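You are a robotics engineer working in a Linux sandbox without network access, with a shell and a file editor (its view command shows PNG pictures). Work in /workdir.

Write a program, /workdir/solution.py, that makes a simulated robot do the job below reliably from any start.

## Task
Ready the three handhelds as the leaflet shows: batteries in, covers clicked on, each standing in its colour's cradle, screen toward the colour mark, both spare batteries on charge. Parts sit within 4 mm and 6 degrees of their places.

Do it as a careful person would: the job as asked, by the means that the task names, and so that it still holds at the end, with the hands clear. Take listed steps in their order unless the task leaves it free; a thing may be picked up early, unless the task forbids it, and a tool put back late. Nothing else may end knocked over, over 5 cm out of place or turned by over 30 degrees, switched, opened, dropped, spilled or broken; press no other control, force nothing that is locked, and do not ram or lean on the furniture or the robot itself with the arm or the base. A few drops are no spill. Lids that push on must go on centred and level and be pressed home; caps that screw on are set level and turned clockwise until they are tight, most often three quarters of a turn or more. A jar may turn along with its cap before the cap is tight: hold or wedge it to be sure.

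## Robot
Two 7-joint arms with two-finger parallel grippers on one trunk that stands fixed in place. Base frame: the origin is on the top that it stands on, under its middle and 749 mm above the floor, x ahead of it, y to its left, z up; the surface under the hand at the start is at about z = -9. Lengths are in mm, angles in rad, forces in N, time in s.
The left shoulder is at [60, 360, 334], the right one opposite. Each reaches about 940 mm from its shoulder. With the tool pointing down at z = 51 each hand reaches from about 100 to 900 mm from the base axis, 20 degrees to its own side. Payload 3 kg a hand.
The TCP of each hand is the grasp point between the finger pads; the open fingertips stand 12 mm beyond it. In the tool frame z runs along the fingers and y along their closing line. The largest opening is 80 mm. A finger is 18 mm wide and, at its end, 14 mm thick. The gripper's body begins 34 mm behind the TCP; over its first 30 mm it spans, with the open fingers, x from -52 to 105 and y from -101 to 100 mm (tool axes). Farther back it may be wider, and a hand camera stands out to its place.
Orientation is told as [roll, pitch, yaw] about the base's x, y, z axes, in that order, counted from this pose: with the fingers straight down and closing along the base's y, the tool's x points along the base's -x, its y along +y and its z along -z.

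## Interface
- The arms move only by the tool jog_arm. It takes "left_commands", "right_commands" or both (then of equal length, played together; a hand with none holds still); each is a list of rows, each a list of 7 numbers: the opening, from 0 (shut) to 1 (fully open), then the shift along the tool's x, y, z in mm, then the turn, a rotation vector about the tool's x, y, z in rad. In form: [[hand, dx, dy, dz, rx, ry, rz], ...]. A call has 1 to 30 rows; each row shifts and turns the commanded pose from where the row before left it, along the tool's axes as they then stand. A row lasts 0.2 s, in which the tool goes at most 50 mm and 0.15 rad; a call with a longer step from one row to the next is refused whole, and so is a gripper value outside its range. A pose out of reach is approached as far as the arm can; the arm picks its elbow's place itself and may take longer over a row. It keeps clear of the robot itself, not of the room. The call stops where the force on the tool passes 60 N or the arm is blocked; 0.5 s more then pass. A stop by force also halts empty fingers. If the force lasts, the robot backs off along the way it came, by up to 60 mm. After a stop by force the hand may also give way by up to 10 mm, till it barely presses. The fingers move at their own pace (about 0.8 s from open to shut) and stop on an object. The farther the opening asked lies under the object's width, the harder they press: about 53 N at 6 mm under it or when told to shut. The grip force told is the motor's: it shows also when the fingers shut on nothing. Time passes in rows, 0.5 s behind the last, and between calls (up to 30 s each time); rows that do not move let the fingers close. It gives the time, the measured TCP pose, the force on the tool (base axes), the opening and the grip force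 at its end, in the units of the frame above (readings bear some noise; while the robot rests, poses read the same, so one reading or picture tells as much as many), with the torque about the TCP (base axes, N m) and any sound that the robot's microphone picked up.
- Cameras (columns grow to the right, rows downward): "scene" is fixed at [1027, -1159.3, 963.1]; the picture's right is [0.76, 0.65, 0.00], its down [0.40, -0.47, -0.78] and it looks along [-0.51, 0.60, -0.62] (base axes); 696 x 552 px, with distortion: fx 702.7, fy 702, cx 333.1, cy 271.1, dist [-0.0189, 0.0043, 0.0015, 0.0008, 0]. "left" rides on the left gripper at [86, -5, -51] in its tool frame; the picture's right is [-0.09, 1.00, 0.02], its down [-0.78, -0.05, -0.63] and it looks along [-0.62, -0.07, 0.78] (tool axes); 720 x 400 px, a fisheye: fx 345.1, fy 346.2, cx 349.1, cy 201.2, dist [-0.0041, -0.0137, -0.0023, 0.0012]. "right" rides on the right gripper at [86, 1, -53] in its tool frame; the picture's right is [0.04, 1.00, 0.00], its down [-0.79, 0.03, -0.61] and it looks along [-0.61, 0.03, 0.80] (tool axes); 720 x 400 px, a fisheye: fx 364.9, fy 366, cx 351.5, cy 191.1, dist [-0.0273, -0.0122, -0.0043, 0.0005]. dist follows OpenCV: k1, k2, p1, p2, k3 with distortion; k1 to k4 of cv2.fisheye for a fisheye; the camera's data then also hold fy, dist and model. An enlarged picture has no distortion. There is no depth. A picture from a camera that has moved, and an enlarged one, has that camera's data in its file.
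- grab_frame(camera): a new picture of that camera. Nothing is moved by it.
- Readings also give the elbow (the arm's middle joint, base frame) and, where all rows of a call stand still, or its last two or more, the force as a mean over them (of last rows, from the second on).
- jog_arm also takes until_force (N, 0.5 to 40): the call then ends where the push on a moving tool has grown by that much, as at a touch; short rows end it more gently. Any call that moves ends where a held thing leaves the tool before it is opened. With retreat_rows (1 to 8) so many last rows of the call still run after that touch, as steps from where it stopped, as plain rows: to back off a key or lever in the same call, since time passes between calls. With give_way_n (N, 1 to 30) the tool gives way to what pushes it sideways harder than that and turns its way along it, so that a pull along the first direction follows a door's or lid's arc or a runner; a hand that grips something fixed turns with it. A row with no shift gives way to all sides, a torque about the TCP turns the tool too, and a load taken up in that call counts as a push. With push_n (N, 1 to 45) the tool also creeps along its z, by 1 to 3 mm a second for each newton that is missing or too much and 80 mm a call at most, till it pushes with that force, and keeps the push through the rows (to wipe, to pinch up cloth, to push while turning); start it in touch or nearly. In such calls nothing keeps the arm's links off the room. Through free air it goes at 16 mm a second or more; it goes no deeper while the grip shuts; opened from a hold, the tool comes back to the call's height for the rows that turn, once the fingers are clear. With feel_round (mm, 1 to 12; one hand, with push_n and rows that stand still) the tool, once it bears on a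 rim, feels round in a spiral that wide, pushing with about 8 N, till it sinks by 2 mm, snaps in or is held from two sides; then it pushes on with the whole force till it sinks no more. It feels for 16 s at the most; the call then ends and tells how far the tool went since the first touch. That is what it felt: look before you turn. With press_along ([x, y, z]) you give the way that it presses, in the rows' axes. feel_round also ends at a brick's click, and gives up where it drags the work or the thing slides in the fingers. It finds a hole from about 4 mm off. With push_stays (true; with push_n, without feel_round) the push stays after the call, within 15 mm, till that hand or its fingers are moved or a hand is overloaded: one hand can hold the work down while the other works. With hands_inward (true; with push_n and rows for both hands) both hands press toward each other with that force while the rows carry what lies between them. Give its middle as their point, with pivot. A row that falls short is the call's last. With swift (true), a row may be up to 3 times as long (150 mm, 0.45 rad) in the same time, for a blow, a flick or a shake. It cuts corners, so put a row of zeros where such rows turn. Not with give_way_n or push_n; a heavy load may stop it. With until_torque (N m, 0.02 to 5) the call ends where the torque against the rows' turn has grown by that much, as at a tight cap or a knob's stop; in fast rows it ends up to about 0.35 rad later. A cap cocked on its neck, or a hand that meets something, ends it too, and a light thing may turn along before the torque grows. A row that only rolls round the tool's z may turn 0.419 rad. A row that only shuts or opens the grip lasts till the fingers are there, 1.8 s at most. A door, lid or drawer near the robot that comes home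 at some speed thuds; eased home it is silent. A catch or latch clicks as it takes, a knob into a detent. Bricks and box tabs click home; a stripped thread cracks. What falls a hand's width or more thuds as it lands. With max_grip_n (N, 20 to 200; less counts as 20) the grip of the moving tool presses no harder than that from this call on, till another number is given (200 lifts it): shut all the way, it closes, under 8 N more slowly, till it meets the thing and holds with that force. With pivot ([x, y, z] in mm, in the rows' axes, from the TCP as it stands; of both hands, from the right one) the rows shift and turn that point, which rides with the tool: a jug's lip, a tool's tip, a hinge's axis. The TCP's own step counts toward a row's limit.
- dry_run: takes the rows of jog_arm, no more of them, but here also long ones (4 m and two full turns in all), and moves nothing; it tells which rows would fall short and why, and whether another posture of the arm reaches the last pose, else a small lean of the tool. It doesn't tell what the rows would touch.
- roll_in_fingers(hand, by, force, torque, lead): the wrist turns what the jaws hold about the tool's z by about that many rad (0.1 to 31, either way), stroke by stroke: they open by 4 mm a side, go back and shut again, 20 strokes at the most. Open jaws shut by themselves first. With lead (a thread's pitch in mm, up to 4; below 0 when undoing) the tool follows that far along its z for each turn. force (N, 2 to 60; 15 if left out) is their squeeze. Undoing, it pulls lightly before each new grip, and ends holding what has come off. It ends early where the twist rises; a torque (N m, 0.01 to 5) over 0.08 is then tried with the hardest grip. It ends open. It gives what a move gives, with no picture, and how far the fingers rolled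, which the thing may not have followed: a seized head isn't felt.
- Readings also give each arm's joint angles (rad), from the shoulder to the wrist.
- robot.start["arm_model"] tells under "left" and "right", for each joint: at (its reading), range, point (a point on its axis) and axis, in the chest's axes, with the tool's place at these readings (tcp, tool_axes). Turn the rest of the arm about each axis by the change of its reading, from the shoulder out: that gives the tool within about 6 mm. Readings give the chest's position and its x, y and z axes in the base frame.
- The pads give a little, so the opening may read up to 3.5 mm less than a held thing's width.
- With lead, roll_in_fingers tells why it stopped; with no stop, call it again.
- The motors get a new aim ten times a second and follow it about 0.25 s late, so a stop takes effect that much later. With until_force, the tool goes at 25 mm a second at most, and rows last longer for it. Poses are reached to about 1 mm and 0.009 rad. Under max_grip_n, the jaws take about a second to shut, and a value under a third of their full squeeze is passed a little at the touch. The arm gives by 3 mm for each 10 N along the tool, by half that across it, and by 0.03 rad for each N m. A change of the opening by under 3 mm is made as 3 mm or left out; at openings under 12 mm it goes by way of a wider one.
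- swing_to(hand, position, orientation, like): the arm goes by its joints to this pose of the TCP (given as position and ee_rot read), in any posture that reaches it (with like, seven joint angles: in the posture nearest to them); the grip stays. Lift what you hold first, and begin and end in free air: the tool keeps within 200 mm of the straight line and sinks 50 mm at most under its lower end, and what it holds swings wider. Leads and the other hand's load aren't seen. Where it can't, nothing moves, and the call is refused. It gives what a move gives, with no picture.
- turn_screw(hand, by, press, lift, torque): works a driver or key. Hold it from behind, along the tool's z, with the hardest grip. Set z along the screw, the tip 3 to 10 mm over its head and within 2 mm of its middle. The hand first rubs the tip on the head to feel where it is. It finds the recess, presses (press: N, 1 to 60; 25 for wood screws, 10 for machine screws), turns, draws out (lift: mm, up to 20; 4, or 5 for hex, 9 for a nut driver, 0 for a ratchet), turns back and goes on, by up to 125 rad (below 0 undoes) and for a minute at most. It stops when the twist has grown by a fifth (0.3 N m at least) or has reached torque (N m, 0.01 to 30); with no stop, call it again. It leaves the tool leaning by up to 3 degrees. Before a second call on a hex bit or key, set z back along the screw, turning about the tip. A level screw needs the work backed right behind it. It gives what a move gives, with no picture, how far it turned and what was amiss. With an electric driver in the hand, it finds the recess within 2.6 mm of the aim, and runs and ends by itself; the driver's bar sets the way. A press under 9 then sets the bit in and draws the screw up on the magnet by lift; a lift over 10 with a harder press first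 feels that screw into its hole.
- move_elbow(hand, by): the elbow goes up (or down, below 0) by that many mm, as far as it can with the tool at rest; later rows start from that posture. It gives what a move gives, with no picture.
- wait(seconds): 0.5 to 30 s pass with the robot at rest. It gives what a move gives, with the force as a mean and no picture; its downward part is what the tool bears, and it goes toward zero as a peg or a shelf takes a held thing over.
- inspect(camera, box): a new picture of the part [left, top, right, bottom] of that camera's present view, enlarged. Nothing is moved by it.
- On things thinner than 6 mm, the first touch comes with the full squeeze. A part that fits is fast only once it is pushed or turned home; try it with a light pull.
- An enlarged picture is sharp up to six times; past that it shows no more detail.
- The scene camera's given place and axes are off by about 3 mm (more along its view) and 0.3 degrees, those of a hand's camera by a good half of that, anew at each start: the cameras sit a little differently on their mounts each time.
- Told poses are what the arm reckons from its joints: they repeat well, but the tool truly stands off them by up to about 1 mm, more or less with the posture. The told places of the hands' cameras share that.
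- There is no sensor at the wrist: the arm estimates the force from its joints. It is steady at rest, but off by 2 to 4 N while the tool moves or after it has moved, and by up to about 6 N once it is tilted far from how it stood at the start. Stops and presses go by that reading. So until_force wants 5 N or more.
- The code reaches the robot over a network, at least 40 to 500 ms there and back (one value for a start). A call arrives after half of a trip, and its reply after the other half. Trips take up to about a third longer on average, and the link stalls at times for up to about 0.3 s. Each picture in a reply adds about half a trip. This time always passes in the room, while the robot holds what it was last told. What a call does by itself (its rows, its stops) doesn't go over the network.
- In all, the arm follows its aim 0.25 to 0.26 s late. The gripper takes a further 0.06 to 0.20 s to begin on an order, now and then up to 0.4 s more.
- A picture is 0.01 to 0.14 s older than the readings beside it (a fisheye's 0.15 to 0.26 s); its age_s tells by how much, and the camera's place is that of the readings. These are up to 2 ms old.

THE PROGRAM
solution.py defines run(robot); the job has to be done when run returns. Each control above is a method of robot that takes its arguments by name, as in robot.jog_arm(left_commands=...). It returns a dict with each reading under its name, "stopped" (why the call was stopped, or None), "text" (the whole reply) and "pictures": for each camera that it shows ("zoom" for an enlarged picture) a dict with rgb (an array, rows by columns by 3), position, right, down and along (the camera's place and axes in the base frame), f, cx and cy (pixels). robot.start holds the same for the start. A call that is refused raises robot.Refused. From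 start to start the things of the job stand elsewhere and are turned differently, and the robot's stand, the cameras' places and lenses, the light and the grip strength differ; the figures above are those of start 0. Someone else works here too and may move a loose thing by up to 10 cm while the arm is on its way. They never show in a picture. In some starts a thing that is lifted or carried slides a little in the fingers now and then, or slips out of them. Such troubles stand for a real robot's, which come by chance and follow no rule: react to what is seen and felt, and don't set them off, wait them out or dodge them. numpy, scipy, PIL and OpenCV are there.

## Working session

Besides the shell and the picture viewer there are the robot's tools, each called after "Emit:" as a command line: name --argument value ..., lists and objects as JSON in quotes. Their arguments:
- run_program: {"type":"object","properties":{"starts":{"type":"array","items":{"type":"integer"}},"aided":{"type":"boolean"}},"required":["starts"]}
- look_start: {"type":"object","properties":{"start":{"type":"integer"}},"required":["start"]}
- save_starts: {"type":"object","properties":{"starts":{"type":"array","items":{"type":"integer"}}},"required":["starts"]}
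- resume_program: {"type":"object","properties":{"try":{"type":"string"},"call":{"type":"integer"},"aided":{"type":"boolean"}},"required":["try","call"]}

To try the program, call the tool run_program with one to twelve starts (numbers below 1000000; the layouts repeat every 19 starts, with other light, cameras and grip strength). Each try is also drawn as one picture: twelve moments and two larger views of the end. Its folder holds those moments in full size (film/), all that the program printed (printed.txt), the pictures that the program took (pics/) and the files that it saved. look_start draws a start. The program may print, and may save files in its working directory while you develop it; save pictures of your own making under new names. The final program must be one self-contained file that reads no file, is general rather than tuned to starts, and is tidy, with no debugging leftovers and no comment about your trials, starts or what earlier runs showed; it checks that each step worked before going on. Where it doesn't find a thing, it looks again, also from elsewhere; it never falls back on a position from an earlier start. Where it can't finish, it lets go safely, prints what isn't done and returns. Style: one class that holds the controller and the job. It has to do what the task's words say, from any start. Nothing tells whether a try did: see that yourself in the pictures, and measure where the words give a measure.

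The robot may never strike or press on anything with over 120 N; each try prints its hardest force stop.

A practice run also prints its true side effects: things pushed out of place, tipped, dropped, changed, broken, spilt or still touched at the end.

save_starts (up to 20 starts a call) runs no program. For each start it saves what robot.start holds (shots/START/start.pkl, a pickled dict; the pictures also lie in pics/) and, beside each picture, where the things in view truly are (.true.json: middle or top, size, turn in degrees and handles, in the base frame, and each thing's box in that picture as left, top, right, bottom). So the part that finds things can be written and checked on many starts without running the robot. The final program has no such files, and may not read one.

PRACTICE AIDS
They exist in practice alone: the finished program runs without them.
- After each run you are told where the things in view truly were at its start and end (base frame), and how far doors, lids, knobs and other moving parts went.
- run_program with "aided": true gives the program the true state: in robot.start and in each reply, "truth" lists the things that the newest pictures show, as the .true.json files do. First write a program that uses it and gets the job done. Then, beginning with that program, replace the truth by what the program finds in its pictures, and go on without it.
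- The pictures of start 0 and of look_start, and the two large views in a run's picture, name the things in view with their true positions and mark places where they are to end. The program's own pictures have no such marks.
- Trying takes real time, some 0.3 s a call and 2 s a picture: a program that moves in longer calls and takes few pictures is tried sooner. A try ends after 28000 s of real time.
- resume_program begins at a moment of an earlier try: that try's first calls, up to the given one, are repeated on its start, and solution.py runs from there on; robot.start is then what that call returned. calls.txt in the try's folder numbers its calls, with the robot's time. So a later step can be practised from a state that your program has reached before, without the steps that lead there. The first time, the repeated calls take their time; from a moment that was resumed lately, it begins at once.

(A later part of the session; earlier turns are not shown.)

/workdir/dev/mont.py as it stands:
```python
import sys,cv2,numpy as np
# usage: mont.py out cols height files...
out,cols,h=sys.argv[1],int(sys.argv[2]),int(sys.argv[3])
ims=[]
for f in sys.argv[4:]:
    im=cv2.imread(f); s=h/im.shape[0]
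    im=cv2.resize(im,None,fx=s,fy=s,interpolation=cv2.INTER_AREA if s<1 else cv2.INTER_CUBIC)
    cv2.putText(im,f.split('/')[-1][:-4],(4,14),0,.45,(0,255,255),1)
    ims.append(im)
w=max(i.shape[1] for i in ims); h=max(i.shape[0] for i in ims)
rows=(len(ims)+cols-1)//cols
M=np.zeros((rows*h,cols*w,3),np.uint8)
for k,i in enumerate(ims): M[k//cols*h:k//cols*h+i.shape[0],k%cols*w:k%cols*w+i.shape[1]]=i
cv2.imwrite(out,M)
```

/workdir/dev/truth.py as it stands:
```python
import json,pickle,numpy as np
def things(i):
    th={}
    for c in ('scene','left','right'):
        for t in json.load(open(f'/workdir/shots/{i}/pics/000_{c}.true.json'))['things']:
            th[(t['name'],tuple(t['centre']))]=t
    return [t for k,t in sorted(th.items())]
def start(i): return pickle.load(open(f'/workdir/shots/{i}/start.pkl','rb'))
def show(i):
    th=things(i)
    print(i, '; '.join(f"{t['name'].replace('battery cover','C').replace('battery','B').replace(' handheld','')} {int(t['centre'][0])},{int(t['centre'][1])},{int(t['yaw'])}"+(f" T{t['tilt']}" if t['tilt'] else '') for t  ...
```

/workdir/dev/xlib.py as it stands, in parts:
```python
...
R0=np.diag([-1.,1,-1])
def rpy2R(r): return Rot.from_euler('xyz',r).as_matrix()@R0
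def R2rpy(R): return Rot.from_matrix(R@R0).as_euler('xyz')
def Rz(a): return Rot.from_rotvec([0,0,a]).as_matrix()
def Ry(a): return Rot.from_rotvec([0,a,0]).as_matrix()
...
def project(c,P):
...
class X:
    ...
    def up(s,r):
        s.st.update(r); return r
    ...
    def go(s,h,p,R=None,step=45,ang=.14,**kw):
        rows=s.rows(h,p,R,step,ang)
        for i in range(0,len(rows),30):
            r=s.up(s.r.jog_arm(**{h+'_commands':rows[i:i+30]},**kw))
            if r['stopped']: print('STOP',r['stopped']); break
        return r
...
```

View /workdir/dev/a.png

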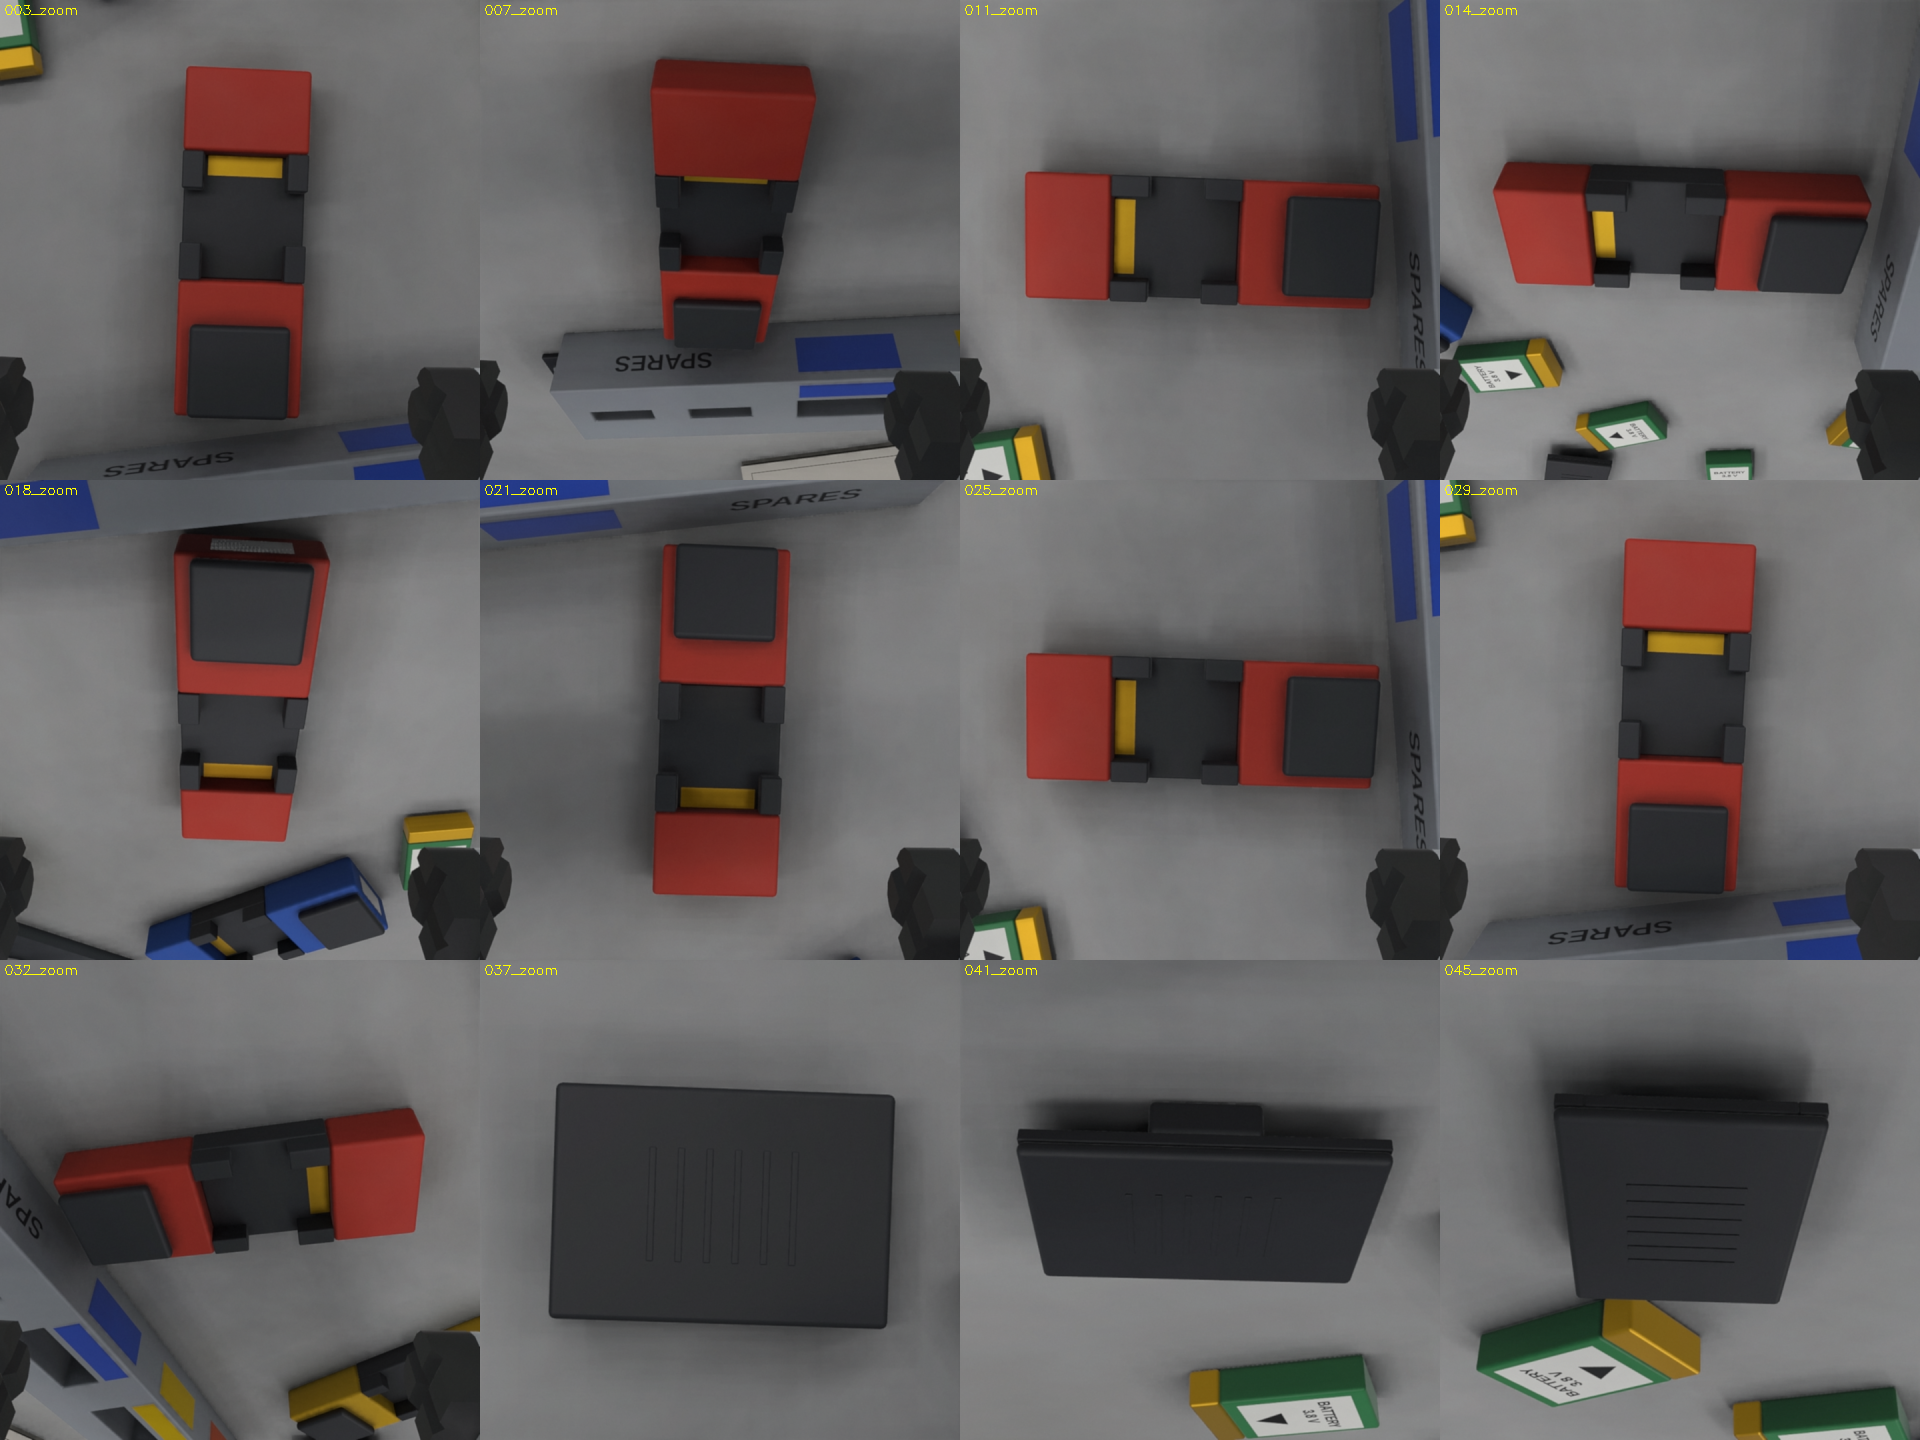

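```bash
cd /workdir
cat > dev/tri.py <<'E'
import json,sys,numpy as np,cv2
sys.path.insert(0,'/workdir/dev')
from xlib import *
def load(f):
    c=json.load(open(f[:-4]+'.json')); c={k:(np.array(v) if isinstance(v,list) else v) for k,v in c.items()}
    c['rgb']=cv2.imread(f)[:,:,::-1].copy(); return c
def ray(c,u,v):
    d=c['right']*(u-c['cx'])/c['f']+c['down']*(v-c['cy'])/c['f']+c['along']; return c['position'],d/np.linalg.norm(d)
E
cd dev; python3 - <<'E'
from tri import *
np.set_printoptions(precision=1,suppress=True)
D='/workdir/runs/004_start0/pics/'
poses={'001':([596.1,-8.6,275.1],[0,0,.002]),'002':([340.8,-449.7,341.7],[0,0,0]),'007':([499.8,-600.5,250.1],[.002,.002,.698]),'010':([500.1,-599.7,249.6],[-.002,.002,-.848])}
def box(c,T,lo,hi,col,im):
    P=np.array([[x,y,z] for x in(lo[0],hi[0]) for y in (lo[1],hi[1]) for z in (lo[2],hi[2])],float)
    u=project(c,P@T[1].T+T[0])
    for i in range(8):
        for b in (1,2,4):
            if not i&b: cv2.line(im,tuple(u[i].round().astype(int)),tuple(u[i|b].round().astype(int)),col,1)
def tri(obs):
    A=np.zeros((3,3));b=np.zeros(3)
    for k,u,v in obs:
        c=load(D+k+'_zoom.png'); s=c['rgb'].shape[0]/480
        o,d=ray(c,u*s,v*s); R=rpy2R(poses[k][1]); o=R.T@(o-poses[k][0]); d=R.T@d
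        M=np.eye(3)-np.outer(d,d); A+=M; b+=M@o
    return np.linalg.solve(A,b)
print(tri([('007',1611-1218,277),('010',276,799-480),('002',970-609,297)]))
ims=[]
for k,(p,r) in poses.items():
    c=load(D+k+'_zoom.png'); im=cv2.convertScaleAbs(c['rgb'][:,:,::-1].copy(),alpha=1.6); R=rpy2R(r); p=np.array(p)
    box(c,(p,R),(-20,-101,-90),(20,101,-34),(0,255,0),im)
    box(c,(p,R),(-52,-15,-85),(-30,15,-40),(0,255,255),im)
    box(c,(p,R),(-9,-54,-6),(9,-40,12),(255,255,0),im)
    import pickle
    st=pickle.load(open('/workdir/shots/0/start.pkl','rb')); h='left' if k=='001' else 'right'
    cc=st['pictures'][h]; Rs=rpy2R(st[h+'_ee_rot']); m=Rs.T@(cc['position']-st[h+'_position']); M=Rs.T@np.stack([cc['right'],cc['down'],cc['along']],1)
    box(c,(p+R@m,R@M),(-12,-12,-22),(12,12,0),(255,0,255),im)
    ims.append(im)
cv2.imwrite('a.png',np.vstack([np.hstack(ims[:2]),np.hstack(ims[2:])]))
E
```

```text
[-52.9 -15.5 -49.5]
```

View /workdir/dev/a.png

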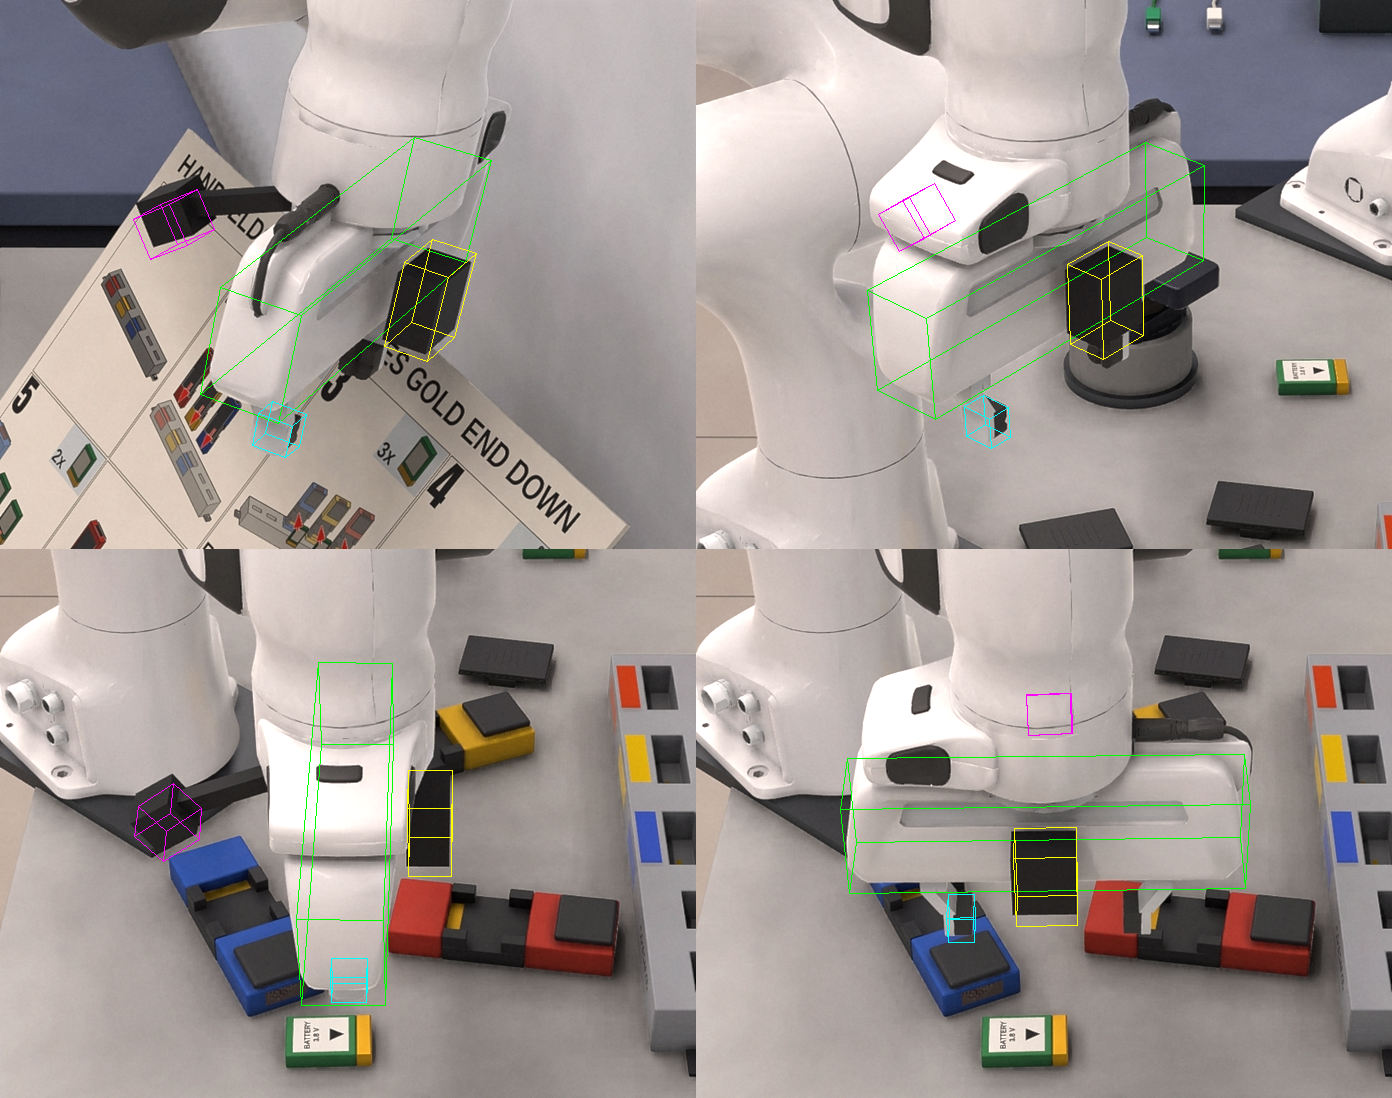

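```bash
cd /workdir
cd dev; cat > ortho.py <<'E'
from tri import *
from truth import *
def ortho(c,x0,x1,y0,y1,z,res):
    X_,Y_=np.meshgrid(np.arange(x1,x0,-res),np.arange(y1,y0,-res),indexing='ij')
    u=project(c,np.stack([X_.ravel(),Y_.ravel(),np.full(X_.size,z)],1)).astype(np.float32).reshape(*X_.shape,2)
    return cv2.remap(c['rgb'],u[...,0],u[...,1],cv2.INTER_CUBIC)
E
python3 - <<'E'
from ortho import *
np.set_printoptions(precision=0,suppress=True)
def r(i,u,v):
    c=start(i)['pictures']['scene']
    K=np.array([[c['f'],0,c['cx']],[0,c['fy'],c['cy']],[0,0,1]])
    a,b=cv2.undistortPoints(np.array([[[u,v]]],float),K,c['dist'])[0,0]
    d=c['right']*a+c['down']*b+c['along']; return c['position'],d/np.linalg.norm(d)
def hit(i,u,v,z):
    o,d=r(i,u,v); return o+d*(z-o[2])/d[2]
print('plate',hit(17,1647-1392,815-552,0),hit(17,1627-1392,931-552,0),hit(17,1540-1392,920-552,0),hit(13,1077-696,380,0),hit(13,1231-696,395,0),hit(13,1240-696,503,0),hit(13,1065-696,487,0))
def box(c,T,lo,hi,col,im):
    P=np.array([[x,y,z] for x in(lo[0],hi[0]) for y in (lo[1],hi[1]) for z in (lo[2],hi[2])],float)
    u=project(c,P@T[1].T+T[0])
    for i in range(8):
        for b in (1,2,4):
            if not i&b: cv2.line(im,tuple(u[i].round().astype(int)),tuple(u[i|b].round().astype(int)),col,1)
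ims=[]
for i in (1,6,10,12,14,17):
    st=start(i); c=st['pictures']['scene']; im=c['rgb'][:,:,::-1].copy()
    I=(np.zeros(3),np.eye(3))
    box(c,I,(-55,-55,0),(55,55,70),(0,255,0),im)
    box(c,I,(-100,-30,70),(65,30,130),(0,255,255),im)
    box(c,(np.array([0,0,120.]),Ry(-.3)),(-22,-22,0),(22,22,450),(0,0,255),im)
    for h,s in (('left',-1),('right',1)):
        box(c,(np.array([60,-360*s,0.]),np.eye(3)),(-150,-90,0),(75,90,140),(255,0,0),im)
        q=st[h+'_joint angles']; S=np.array([60,-360*s,334.])
        R1=Rz(s*q[0]);R2=R1@Ry(q[1]);R3=R2@Rz(s*q[2]);E=S+R3@[82.5,0,316];R4=R3@Ry(q[3]);W=E+R4@[-82.5,0,384];R5=R4@Rz(s*q[4]);R6=R5@Ry(q[5]);T=W+R6@[-88,0,207]
        print(i,h,np.round(T-st[h+'_position'],1).tolist(),end=' ')
        for (R,p),L in (((R1,S),[(0,-70,0,60),(0,70,0,60),(0,-30,-80,62),(0,0,-160,60)]),((R2,S),[(0,30,80,62),(0,0,160,60),(0,0,230,60)]),((R3,E),[(-50,25,-45,58),(0,55,0,56),(0,-55,0,56)]),((R4,E),[(-50,-25,45,58),(-82,0,95,60),(-82,0,160,60)]),((R5,W),[(0,45,-175,48),(0,80,-120,36),(0,90,-65,38),(0,70,0,58),(0,0,0,54)]),((R6,W),[(-88,0,-35,50),(-88,0,15,50),(-88,0,70,48)])):
            for x,y,z,rad in L:
                P=p+R@[x,y*s,z]; d=(P-c['position'])@c['along']
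                if d>150: cv2.circle(im,tuple(project(c,P)[0].round().astype(int)),int(rad*c['f']/d),(255,0,255),1)
    ims.append(im)
cv2.imwrite('a.png',np.vstack([np.hstack(ims[:3]),np.hstack(ims[3:])]))
E
```

```text
plate [157. 257.   0.] [-101.  256.    0.] [-107.  450.    0.] [153. 267.   0.] [-107.  265.    0.] [-104.  450.    0.] [153. 457.   0.]
1 left [0.6, 1.1, -0.4] 1 right [-0.2, -0.3, 0.2] 6 left [0.2, -0.8, 0.4] 6 right [-0.2, 0.0, 0.3] 10 left [-0.0, 0.0, -0.5] 10 right [-0.1, 0.3, -0.1] 12 left [0.2, 0.2, 0.5] 12 right [-0.1, 0.8, -0.2] 14 left [-0.2, 0.1, -0.4] 14 right [-0.8, 0.8, -0.1] 17 left [0.1, 0.2, -0.1] 17 right [0.5, -0.3, 0.5] 
```

View /workdir/dev/a.png

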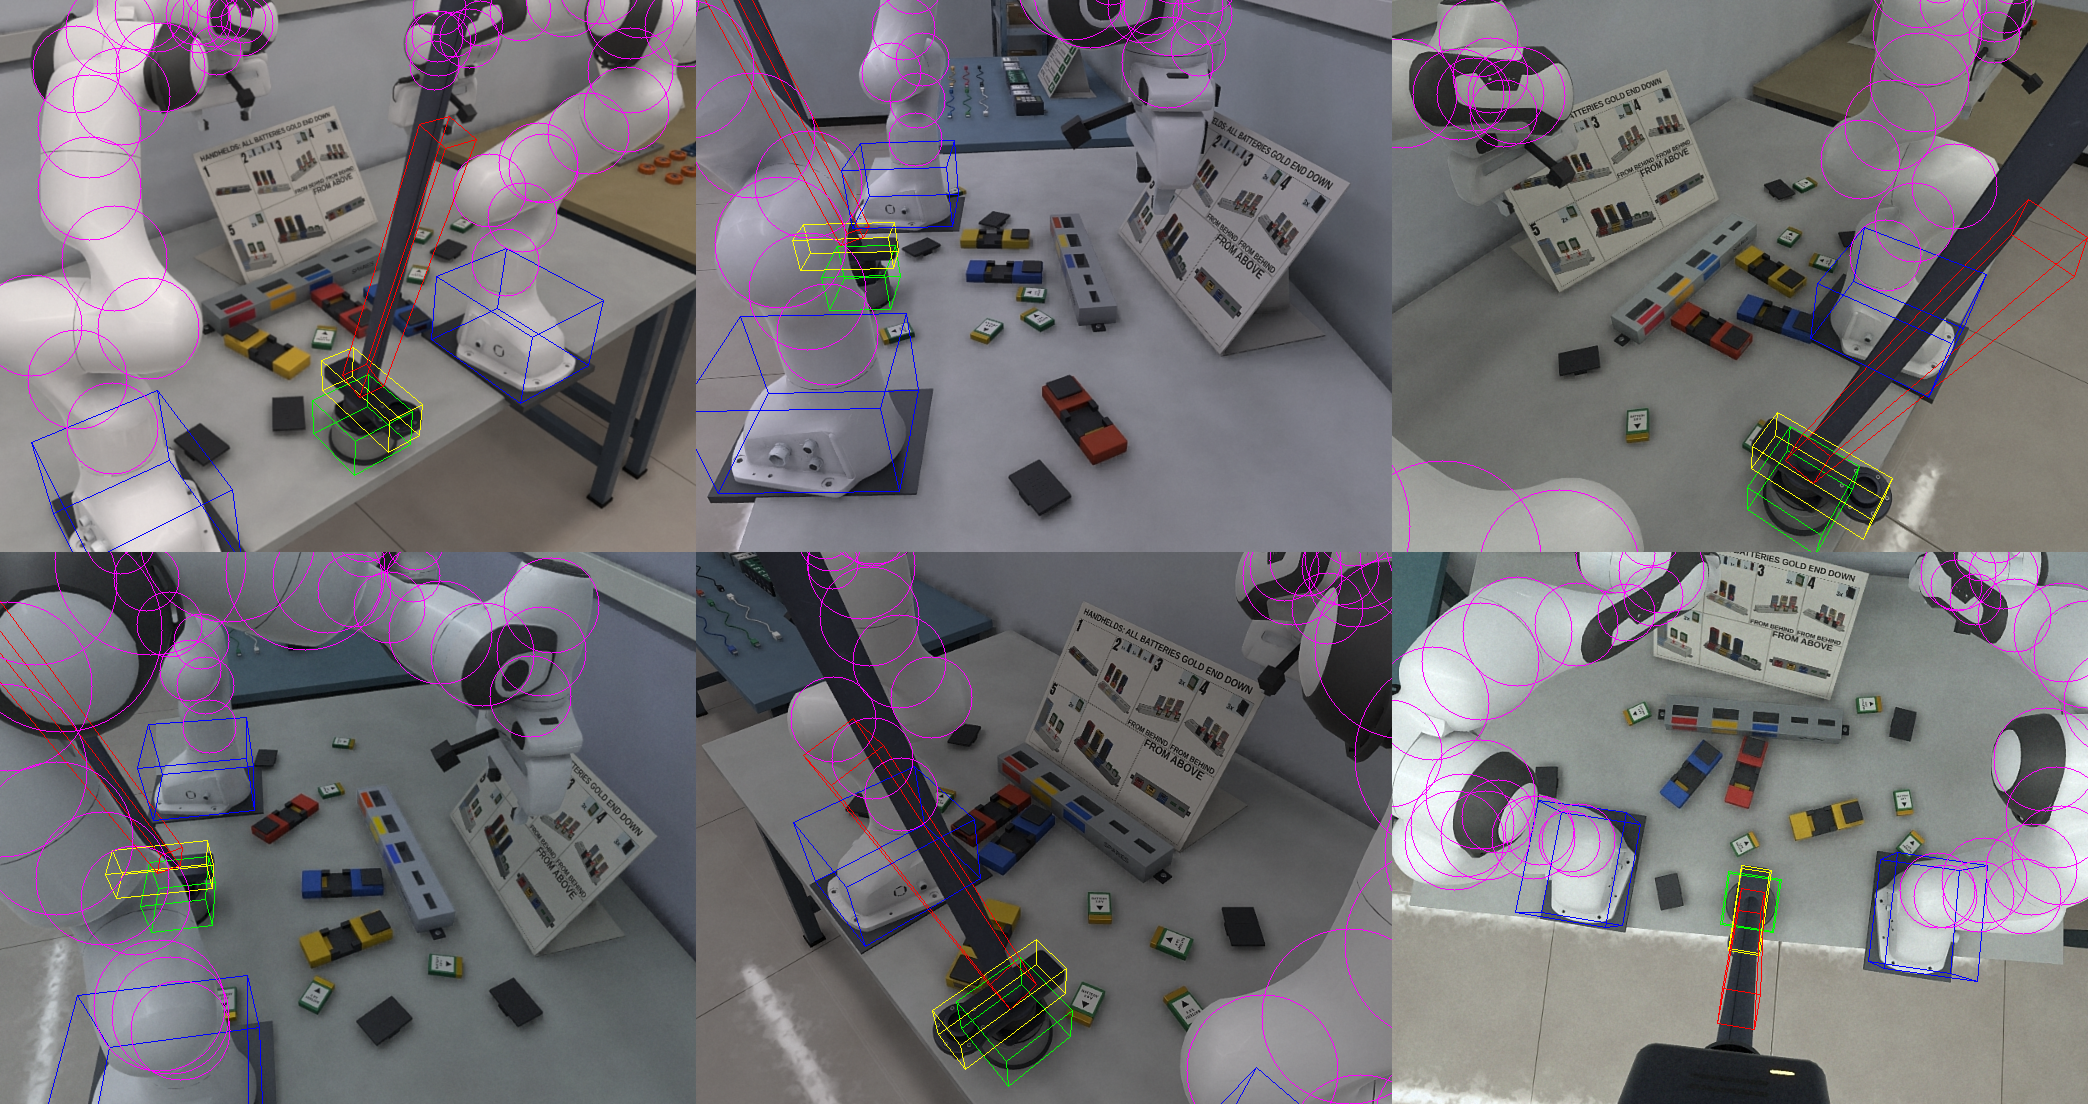

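```bash
mkdir -p /workdir/src; cd /workdir/src; cat > a_head.py <<'E'
"""Readies three handhelds: batteries in, covers on, into their cradles, spares on charge.

Lengths are in mm, angles in rad, forces in N. A pose is a 4 x 4 matrix in the base frame.
"""
import itertools
from types import SimpleNamespace

import cv2
import numpy as np
from scipy.spatial.transform import Rotation

E
cat > b_robot_const.py <<'E'
# ---------------------------------------------------------------- the robot's shape

SIDE = {"left": -1.0, "right": 1.0}  # the left arm is the right one's mirror image
OTHER = {"left": "right", "right": "left"}
UPPER_ARM = np.array([82.5, 0.0, 316.0])
FOREARM = np.array([-82.5, 0.0, 384.0])
WRIST = np.array([-88.0, 0.0, 207.0])
FULL_OPENING = 80.0

# Balls (x, y, z, radius) that cover the right arm, in the frames after joints 1 to 6.
LINK_BALLS = [
    np.array(balls, float) for balls in (
        [(0, 0, -260, 78), (0, 0, -200, 64), (0, 0, -150, 60), (0, -30, -80, 60), (0, -70, 0, 60), (0, 0, 0, 60),
         (0, 70, 0, 60)],
        [(0, 30, 80, 60), (0, 0, 160, 60), (0, 0, 230, 60)],
        [(-50, 25, -45, 58), (0, 55, 0, 56), (0, -55, 0, 56)],
        [(-50, -25, 45, 58), (-82, 0, 95, 60), (-82, 0, 160, 60)],
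        [(0, 45, -175, 48), (0, 80, -120, 36), (0, 90, -65, 38), (0, 72, 0, 58), (0, 0, 0, 54)],
        [(-88, 0, -35, 50), (-88, 0, 15, 50), (-88, 0, 70, 48)])]
COLUMN, UPPER, LOWER = slice(0, 7), slice(0, 10), slice(17, None)  # ranges of these balls
PALM_BALLS = np.array(
    [(x, y, -42, 8) for x in (-11, 11) for y in np.linspace(-93, 93, 13)]
    + [(0, y, -75, 31) for y in np.linspace(-72, 72, 6)]
    + [(-48, y, z, 4) for y in (-12, 12) for z in (-52, -81)]
    + [(-15, -60, -115, 35), (0, 75, -105, 25), (62, 0, -72, 14)], float)
FINGER_BALLS = np.array(  # y counts from the pad's face
    [(x, y, z, 2) for x in (-7, 0, 7) for y in (2, 12) for z in (10, 2)]
    + [(0, 8, -6, 9), (0, 13, -16, 9), (0, 17, -26, 10)], float)

E
cat > d_geom.py <<'E'

# ---------------------------------------------------------------- geometry

def turn(axis, angle):
    """Rotation matrices about axis 0, 1 or 2 for an angle or an array of angles."""
    angle = np.asarray(angle, float)
    i, j = (axis + 1) % 3, (axis + 2) % 3
    matrix = np.zeros(angle.shape + (3, 3))
    matrix[..., axis, axis] = 1.0
    matrix[..., i, i] = matrix[..., j, j] = np.cos(angle)
    matrix[..., j, i] = np.sin(angle)
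    matrix[..., i, j] = -matrix[..., j, i]
    return matrix


def frame(position=(0.0, 0.0, 0.0), rotation=None):
    pose = np.eye(4)
    pose[:3, 3] = position
    if rotation is not None:
        pose[:3, :3] = rotation
    return pose


def inverse(pose):
    return frame(-pose[:3, :3].T @ pose[:3, 3], pose[:3, :3].T)


def carry(pose, points):
    return np.asarray(points, float) @ pose[:3, :3].T + pose[:3, 3]


def raised(pose, height):
    return frame((0.0, 0.0, height)) @ pose


def rotvec(matrix):
    return Rotation.from_matrix(matrix).as_rotvec()


def spin(vector):
    return Rotation.from_rotvec(vector).as_matrix()


def unit(vectors):
    return vectors / (np.linalg.norm(vectors, axis=-1, keepdims=True) + 1e-12)


def gap(first, second):
    """Distance and angle between two poses."""
    return (np.linalg.norm(first[:3, 3] - second[:3, 3]),
            np.linalg.norm(rotvec(first[:3, :3].T @ second[:3, :3])))


def block(pose, low, high):
    """An obstacle: the pose of a box's middle and its half sizes."""
    low, high = np.array(low, float), np.array(high, float)
    return pose @ frame((low + high) / 2), (high - low) / 2


def clearance(centres, radii, blocks):
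    """The least distance from each set of balls (..., n, 3) to any of the blocks."""
    least = np.full(centres.shape[:-2], 1e3)
    for pose, half in blocks:
        outside = np.abs((centres - pose[:3, 3]) @ pose[:3, :3]) - half
        distance = np.linalg.norm(np.maximum(outside, 0), axis=-1) + np.minimum(outside.max(-1), 0)
        least = np.minimum(least, (distance - radii).min(-1))
    return least


def ball_gap(first, first_radii, second, second_radii):
    """The least distance between two sets of balls."""
    square = ((first ** 2).sum(-1)[..., :, None] + (second ** 2).sum(-1)[..., None, :]
              - 2 * first @ np.swapaxes(second, -1, -2))
    return (np.sqrt(np.maximum(square, 0)) - first_radii[:, None] - second_radii).min((-1, -2))


DOWN = np.diag([-1.0, 1.0, -1.0])  # the tool's axes at zero roll, pitch and yaw
STAND = [  # the robot's feet, their plates and the mast between them
    *(block(frame((60, y, 0)), (-150, -88, 0), (-30, 88, 105)) for y in (-360, 360)),
    *(block(frame((60, y, 0)), (-168, -100, -20), (97, 100, 0)) for y in (-360, 360)),
    *(block(frame((60, y, 0), turn(2, a)), (-78, -32, 0), (78, 32, 70))
      for y in (-360, 360) for a in np.arange(4) * np.pi / 4),
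    *(block(frame(rotation=turn(2, a)), (-56, -24, -20), (56, 24, 75)) for a in np.arange(4) * np.pi / 4),
    block(frame(), (-105, -32, 70), (68, 32, 132)),
    block(frame((0, 0, 120), turn(1, -0.2)), (-24, -24, 0), (24, 24, 900))]


# ---------------------------------------------------------------- arm kinematics

def link_frames(hand, joints):
    """Rotation and origin of the frame after each joint; the last one is the tool's."""
    side, joints = SIDE[hand], np.asarray(joints, float)
    rotation = np.eye(3)
    origin = np.broadcast_to(np.array([60.0, -360.0 * side, 334.0]), joints.shape[:-1] + (3,))
    frames = []
    for index, reach in enumerate((None, None, UPPER_ARM, None, FOREARM, None, WRIST)):
        angle = joints[..., index]
        turned = rotation @ (turn(1, angle) if index % 2 else turn(2, side * angle))
        if reach is not None:
            origin = origin + (turned if index == 2 else rotation) @ reach
        rotation = turned
        frames.append((rotation, origin))
    return frames


def solve_arm(hand, pose, limits):
    """All postures within the limits that reach a tool pose, sampled along the last joint."""
    side = SIDE[hand]
    q7 = np.tile(np.linspace(*limits[6], 144), 4)
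    bend, flip = np.repeat([1, 1, -1, -1], 144), np.repeat([1, -1, 1, -1], 144)
    sixth = pose[:3, :3] @ turn(2, -side * q7)
    span = pose[:3, 3] - sixth @ WRIST - (60.0, -360.0 * side, 334.0)
    upper, fore = np.linalg.norm(UPPER_ARM), np.linalg.norm(FOREARM)
    crook = np.arctan2(UPPER_ARM[0], UPPER_ARM[2]) - np.arctan2(FOREARM[0], FOREARM[2])
    with np.errstate(invalid="ignore"):
        q4 = crook + np.arccos(((span ** 2).sum(1) - upper ** 2 - fore ** 2) / (2 * upper * fore))
        in_fourth = turn(1, -q4) @ UPPER_ARM + FOREARM
        in_sixth = np.einsum("nij,ni->nj", sixth, span)
        q6 = (bend * np.arccos(in_fourth[:, 2] / np.hypot(in_sixth[:, 0], in_sixth[:, 2]))
              - np.arctan2(in_sixth[:, 0], in_sixth[:, 2]))
    q6 = (q6 + np.pi) % (2 * np.pi) - np.pi
    in_fifth = np.einsum("nij,nj->ni", turn(1, q6), in_sixth)
    q5 = -np.arctan2(-in_fifth[:, 1], -in_fifth[:, 0])
    third = sixth @ turn(1, -q6) @ turn(2, -q5) @ turn(1, -q4)
    q1 = np.arctan2(flip * third[:, 1, 2], flip * third[:, 0, 2])
    q2 = flip * np.arccos(np.clip(third[:, 2, 2], -1, 1))
    q3 = np.arctan2(flip * third[:, 2, 1], -flip * third[:, 2, 0])
    joints = np.stack([side * q1, q2, side * q3, q4, side * q5, q6, q7], 1)
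    return joints[((joints >= limits[:, 0]) & (joints <= limits[:, 1])).all(1)]

E
cd ../dev; python3 - <<'E'
exec(open('../src/a_head.py').read()+open('../src/b_robot_const.py').read()+open('../src/d_geom.py').read())
from truth import *
import time
np.set_printoptions(precision=3,suppress=True)
st=start(0)
for h in SIDE:
    lim=np.array(st['arm_model'][h]['range'])
    rng=np.random.default_rng(0); e=0; d=[]
    t=time.time()
    for k in range(100):
        q=rng.uniform(lim[:,0]+.1,lim[:,1]-.1); R,p=link_frames(h,q)[-1]
        Q=solve_arm(h,frame(p,R),lim)
        if len(Q):
            R2,p2=link_frames(h,Q)[-1]; e=max(e,np.abs(p2-p).max(),np.abs(R2-R).max()); d.append(np.abs(Q-q).max(1).min())
    print(h,e,len(d),np.percentile(d,[50,80,90]),time.time()-t, link_frames(h,st[h+'_joint angles'])[-1][1],st[h+'_position'])
E
cd ..; cat dev/xlib.py - > solution.py <<'E'
def run(robot):
    x=X(robot); h='right'
    def rep(tag,p,R):
        a,A=x.pose(h); print(tag, 'err',np.round(a-p,1),np.round(Rot.from_matrix(A@R.T).as_rotvec()*1000,0),x.st[h+'_force'],x.st['clock'],np.round(x.st[h+'_joint angles'],2))
    for p,R in (([450,-450,120],Rz(.3)@R0),([330,-200,110],Rz(1.2)@R0),([700,-400,110],Rz(-1.0)@R0)):
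        p=np.array(p,float)
        x.up(robot.swing_to(hand=h,position=list(p),orientation=list(R2rpy(R)))); rep('swing',p,R)
        x.up(robot.wait(seconds=1)); rep('wait',p,R)
        x.up(robot.jog_arm(right_commands=[[1,0,0,0,0,0,0]])); rep('zero',p,R)
        x.up(robot.jog_arm(right_commands=[[1,0,0,0,0,0,0]]*4)); rep('zero4',p,R)
        for k in range(3):
            x.go(h,p,R); rep('corr',p,R)
        for k in range(3):
            p=p-[0,0,15]; x.up(robot.jog_arm(right_commands=[[1,0,0,5,0,0,0]]*3)); rep('down',p,R)
        x.up(robot.wait(seconds=1)); rep('wait',p,R)
        p=p-[0,0,15]; x.up(robot.jog_arm(right_commands=[[1,0,0,1.5,0,0,0]]*10,until_force=6)); rep('downf',p,R)
        p=p+[0,0,60]; x.go(h,p,R); rep('up',p,R)
        x.up(robot.wait(seconds=1)); rep('wait',p,R)
    p=np.array([720,-520,30.]); x.go(h,[720,-520,110],R); x.go(h,p,R)
    for k in range(2):
        r=x.up(robot.jog_arm(right_commands=[[1,0,0,1.5,0,0,0]]*25,until_force=6)); rep('touch',p,R); print(r['stopped']); print(r['text'])
        x.up(robot.wait(seconds=1)); rep('wait',p,R)
        x.up(robot.jog_arm(right_commands=[[1,0,0,0,0,0,0]])); rep('zero',p,R)
        for j in range(3):
            x.up(robot.jog_arm(right_commands=[[1,0,0,2,0,0,0]])); rep('+2',p,R)
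        x.up(robot.jog_arm(right_commands=[[1,0,0,0,0,0,0]])); rep('zero',p,R)
        x.go(h,p,R); rep('back',p,R); x.go(h,p,R); rep('back',p,R)
E
```

```text
left 6.764366844436154e-12 100 [0.027 0.108 0.407] 0.05429887771606445 [595.846  -9.308 274.781] [596.1, -8.6, 275.1]
right 6.764366844436154e-12 100 [0.027 0.108 0.407] 0.05238533020019531 [ 340.347 -450.122  341.525] [340.8, -449.7, 341.7]
```

Emit:
run_program --starts '[0]'

```text
start 0: the program ran to its end; ended at 83 s after 62 calls; force stops 0; side effects: none; picture: runs/007_start0/film.png
truly, at the start (base frame, mm): red handheld middle [411.0, -348.0, 6.0], turned -58.0 degrees; battery middle [388.0, -506.0, -2.0], turned 132.0 degrees; yellow handheld middle [236.0, -224.0, 6.0], turned -26.0 degrees; battery middle [640.0, -433.0, -2.0], turned -71.0 degrees; blue handheld middle [268.0, -464.0, 6.0], turned -114.0 degrees; battery middle [596.0, -549.0, -2.0], turned 39.0 degrees; battery middle [123.0, 83.0, -2.0], turned 132.0 degrees; battery middle [485.0, -533.0, -2.0], turned -34.0 degrees; battery cover middle [493.0, -624.0, -2.0], turned 21.0 degrees; battery cover middle [209.0, -92.0, -2.0], turned -60.0 degrees; battery cover middle [130.0, -210.0, -2.0], turned 148.0 degrees; leaflet middle [544.0, 58.0, 129.0], turned -34.0 degrees
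truly, at the end (base frame, mm): red handheld middle [411.0, -348.0, 6.0], turned -58.0 degrees; battery middle [388.0, -506.0, -2.0], turned 132.0 degrees; yellow handheld middle [304.0, -289.0, 6.0], turned -28.0 degrees; battery middle [640.0, -433.0, -2.0], turned -71.0 degrees; blue handheld middle [268.0, -464.0, 6.0], turned -114.0 degrees; battery middle [596.0, -549.0, -2.0], turned 39.0 degrees; battery middle [123.0, 83.0, -2.0], turned 132.0 degrees; battery middle [485.0, -533.0, -2.0], turned -34.0 degrees; battery cover middle [493.0, -624.0, -2.0], turned 21.0 degrees; battery cover middle [209.0, -92.0, -2.0], turned -60.0 degrees; battery cover middle [130.0, -210.0, -2.0], turned 148.0 degrees; leaflet middle [544.0, 58.0, 129.0], turned -34.0 degrees
0 [ 0.29  1.03 -0.61  1.57  0.77  0.79  0.35]
+2 err [  1.3   0.4 -26.5] [ 0.  0. -2.] [-5.2, 2.4, 14.9] 68.8 [ 0.29  1.03 -0.61  1.57  0.77  0.79  0.35]
zero err [  1.3   0.4 -26.5] [ 0.  0. -2.] [-5.1, 2.3, 14.7] 69.6 [ 0.29  1.03 -0.61  1.57  0.77  0.79  0.35]
back err [-1.2 -0.8 -6.4] [-3.  1. -2.] [1.0, -1.0, -1.4] 70.5 [ 0.3   0.99 -0.63  1.6   0.75  0.81  0.35]
back err [-0.1  0.5 -0.2] [ 3. -4.  5.] [-0.1, -2.1, 1.8] 71.3 [ 0.3   0.97 -0.63  1.61  0.74  0.81  0.34]
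touch err [  0.2   0.2 -26. ] [ 3. -4.  5.] [1.2, 0.0, 2.4] 75.8 [ 0.28  1.02 -0.6   1.58  0.76  0.78  0.34]
stopped in row 20 (right hand): the force on the tool changed by as much as was asked; the commanded pose now lies on the row's line, as far along as the tool got
clock: 75.8
left_position: [596.0, -8.8, 275.0]
left_ee_rot: [0.0, 0.0, 0.002]
left_force: [0.5, 0.1, 1.0]
left_moment: [-0.13, 0.02, -0.05]
left_opening: 80.1
left_finger_force: 0.1
left_joint angles: [0.585, 0.36, 0.021, 1.731, -0.009, 1.051, 0.609]
left_elbow: [216.0, 255.2, 601.0]
right_position: [720.2, -519.8, 4.0]
right_ee_rot: [0.005, 0.0, -0.995]
right_force: [1.2, 0.0, 2.4]
right_moment: [-0.12, 0.27, 0.01]
right_opening: 80.1
right_finger_force: 0.0
right_joint angles: [0.279, 1.023, -0.602, 1.581, 0.761, 0.78, 0.339]
right_elbow: [365.9, -321.2, 441.0]
right joints allow a turn about the tool's z of: [1.92, -4.887]
chest position: [-0.2, -0.0, 333.8]
chest axes: [[1.0, 0.0, 0.0], [0.0, 1.0, 0.0], [0.0, 0.0, 1.0]]
stopped in row 20 (right hand): the force on the tool changed by as much as was asked; the commanded pose now lies on the row's line, as far along as the tool got
wait err [  0.2   0.2 -26. ] [ 1. -5.  5.] [1.2, -0.1, 2.2] 77.4 [ 0.28  1.02 -0.6   1.58  0.76  0.78  0.34]
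zero err [  0.2   0.2 -26. ] [ 1. -5.  5.] [1.1, -0.2, 2.2] 78.2 [ 0.28  1.02 -0.6   1.58  0.76  0.78  0.34]
+2 err [  0.3   0.1 -26.3] [0. 0. 4.] [0.0, 0.2, 5.7] 79.0 [ 0.28  1.02 -0.6   1.58  0.76  0.78  0.34]
+2 err [  0.3   0.1 -26.3] [0. 0. 4.] [-2.6, 1.0, 10.4] 79.8 [ 0.28  1.03 -0.6   1.58  0.76  0.78  0.34]
+2 err [  0.3   0.1 -26.3] [0. 0. 4.] [-4.9, 1.8, 14.7] 80.6 [ 0.28  1.03 -0.6   1.58  0.76  0.78  0.34]
zero err [  0.3   0.1 -26.3] [0. 0. 4.] [-4.9, 1.8, 14.8] 81.4 [ 0.28  1.03 -0.6   1.58  0.76  0.78  0.34]
back err [-0.9  0.2 -6.5] [ 2. -3.  5.] [0.6, -1.2, 0.1] 82.2 [ 0.29  0.98 -0.62  1.61  0.74  0.8   0.35]
back err [ 0.6 -0.2  0.6] [-4.  0. -4.] [-0.6, -1.1, -0.9] 83.0 [ 0.3   0.97 -0.63  1.6   0.73  0.81  0.36]
```

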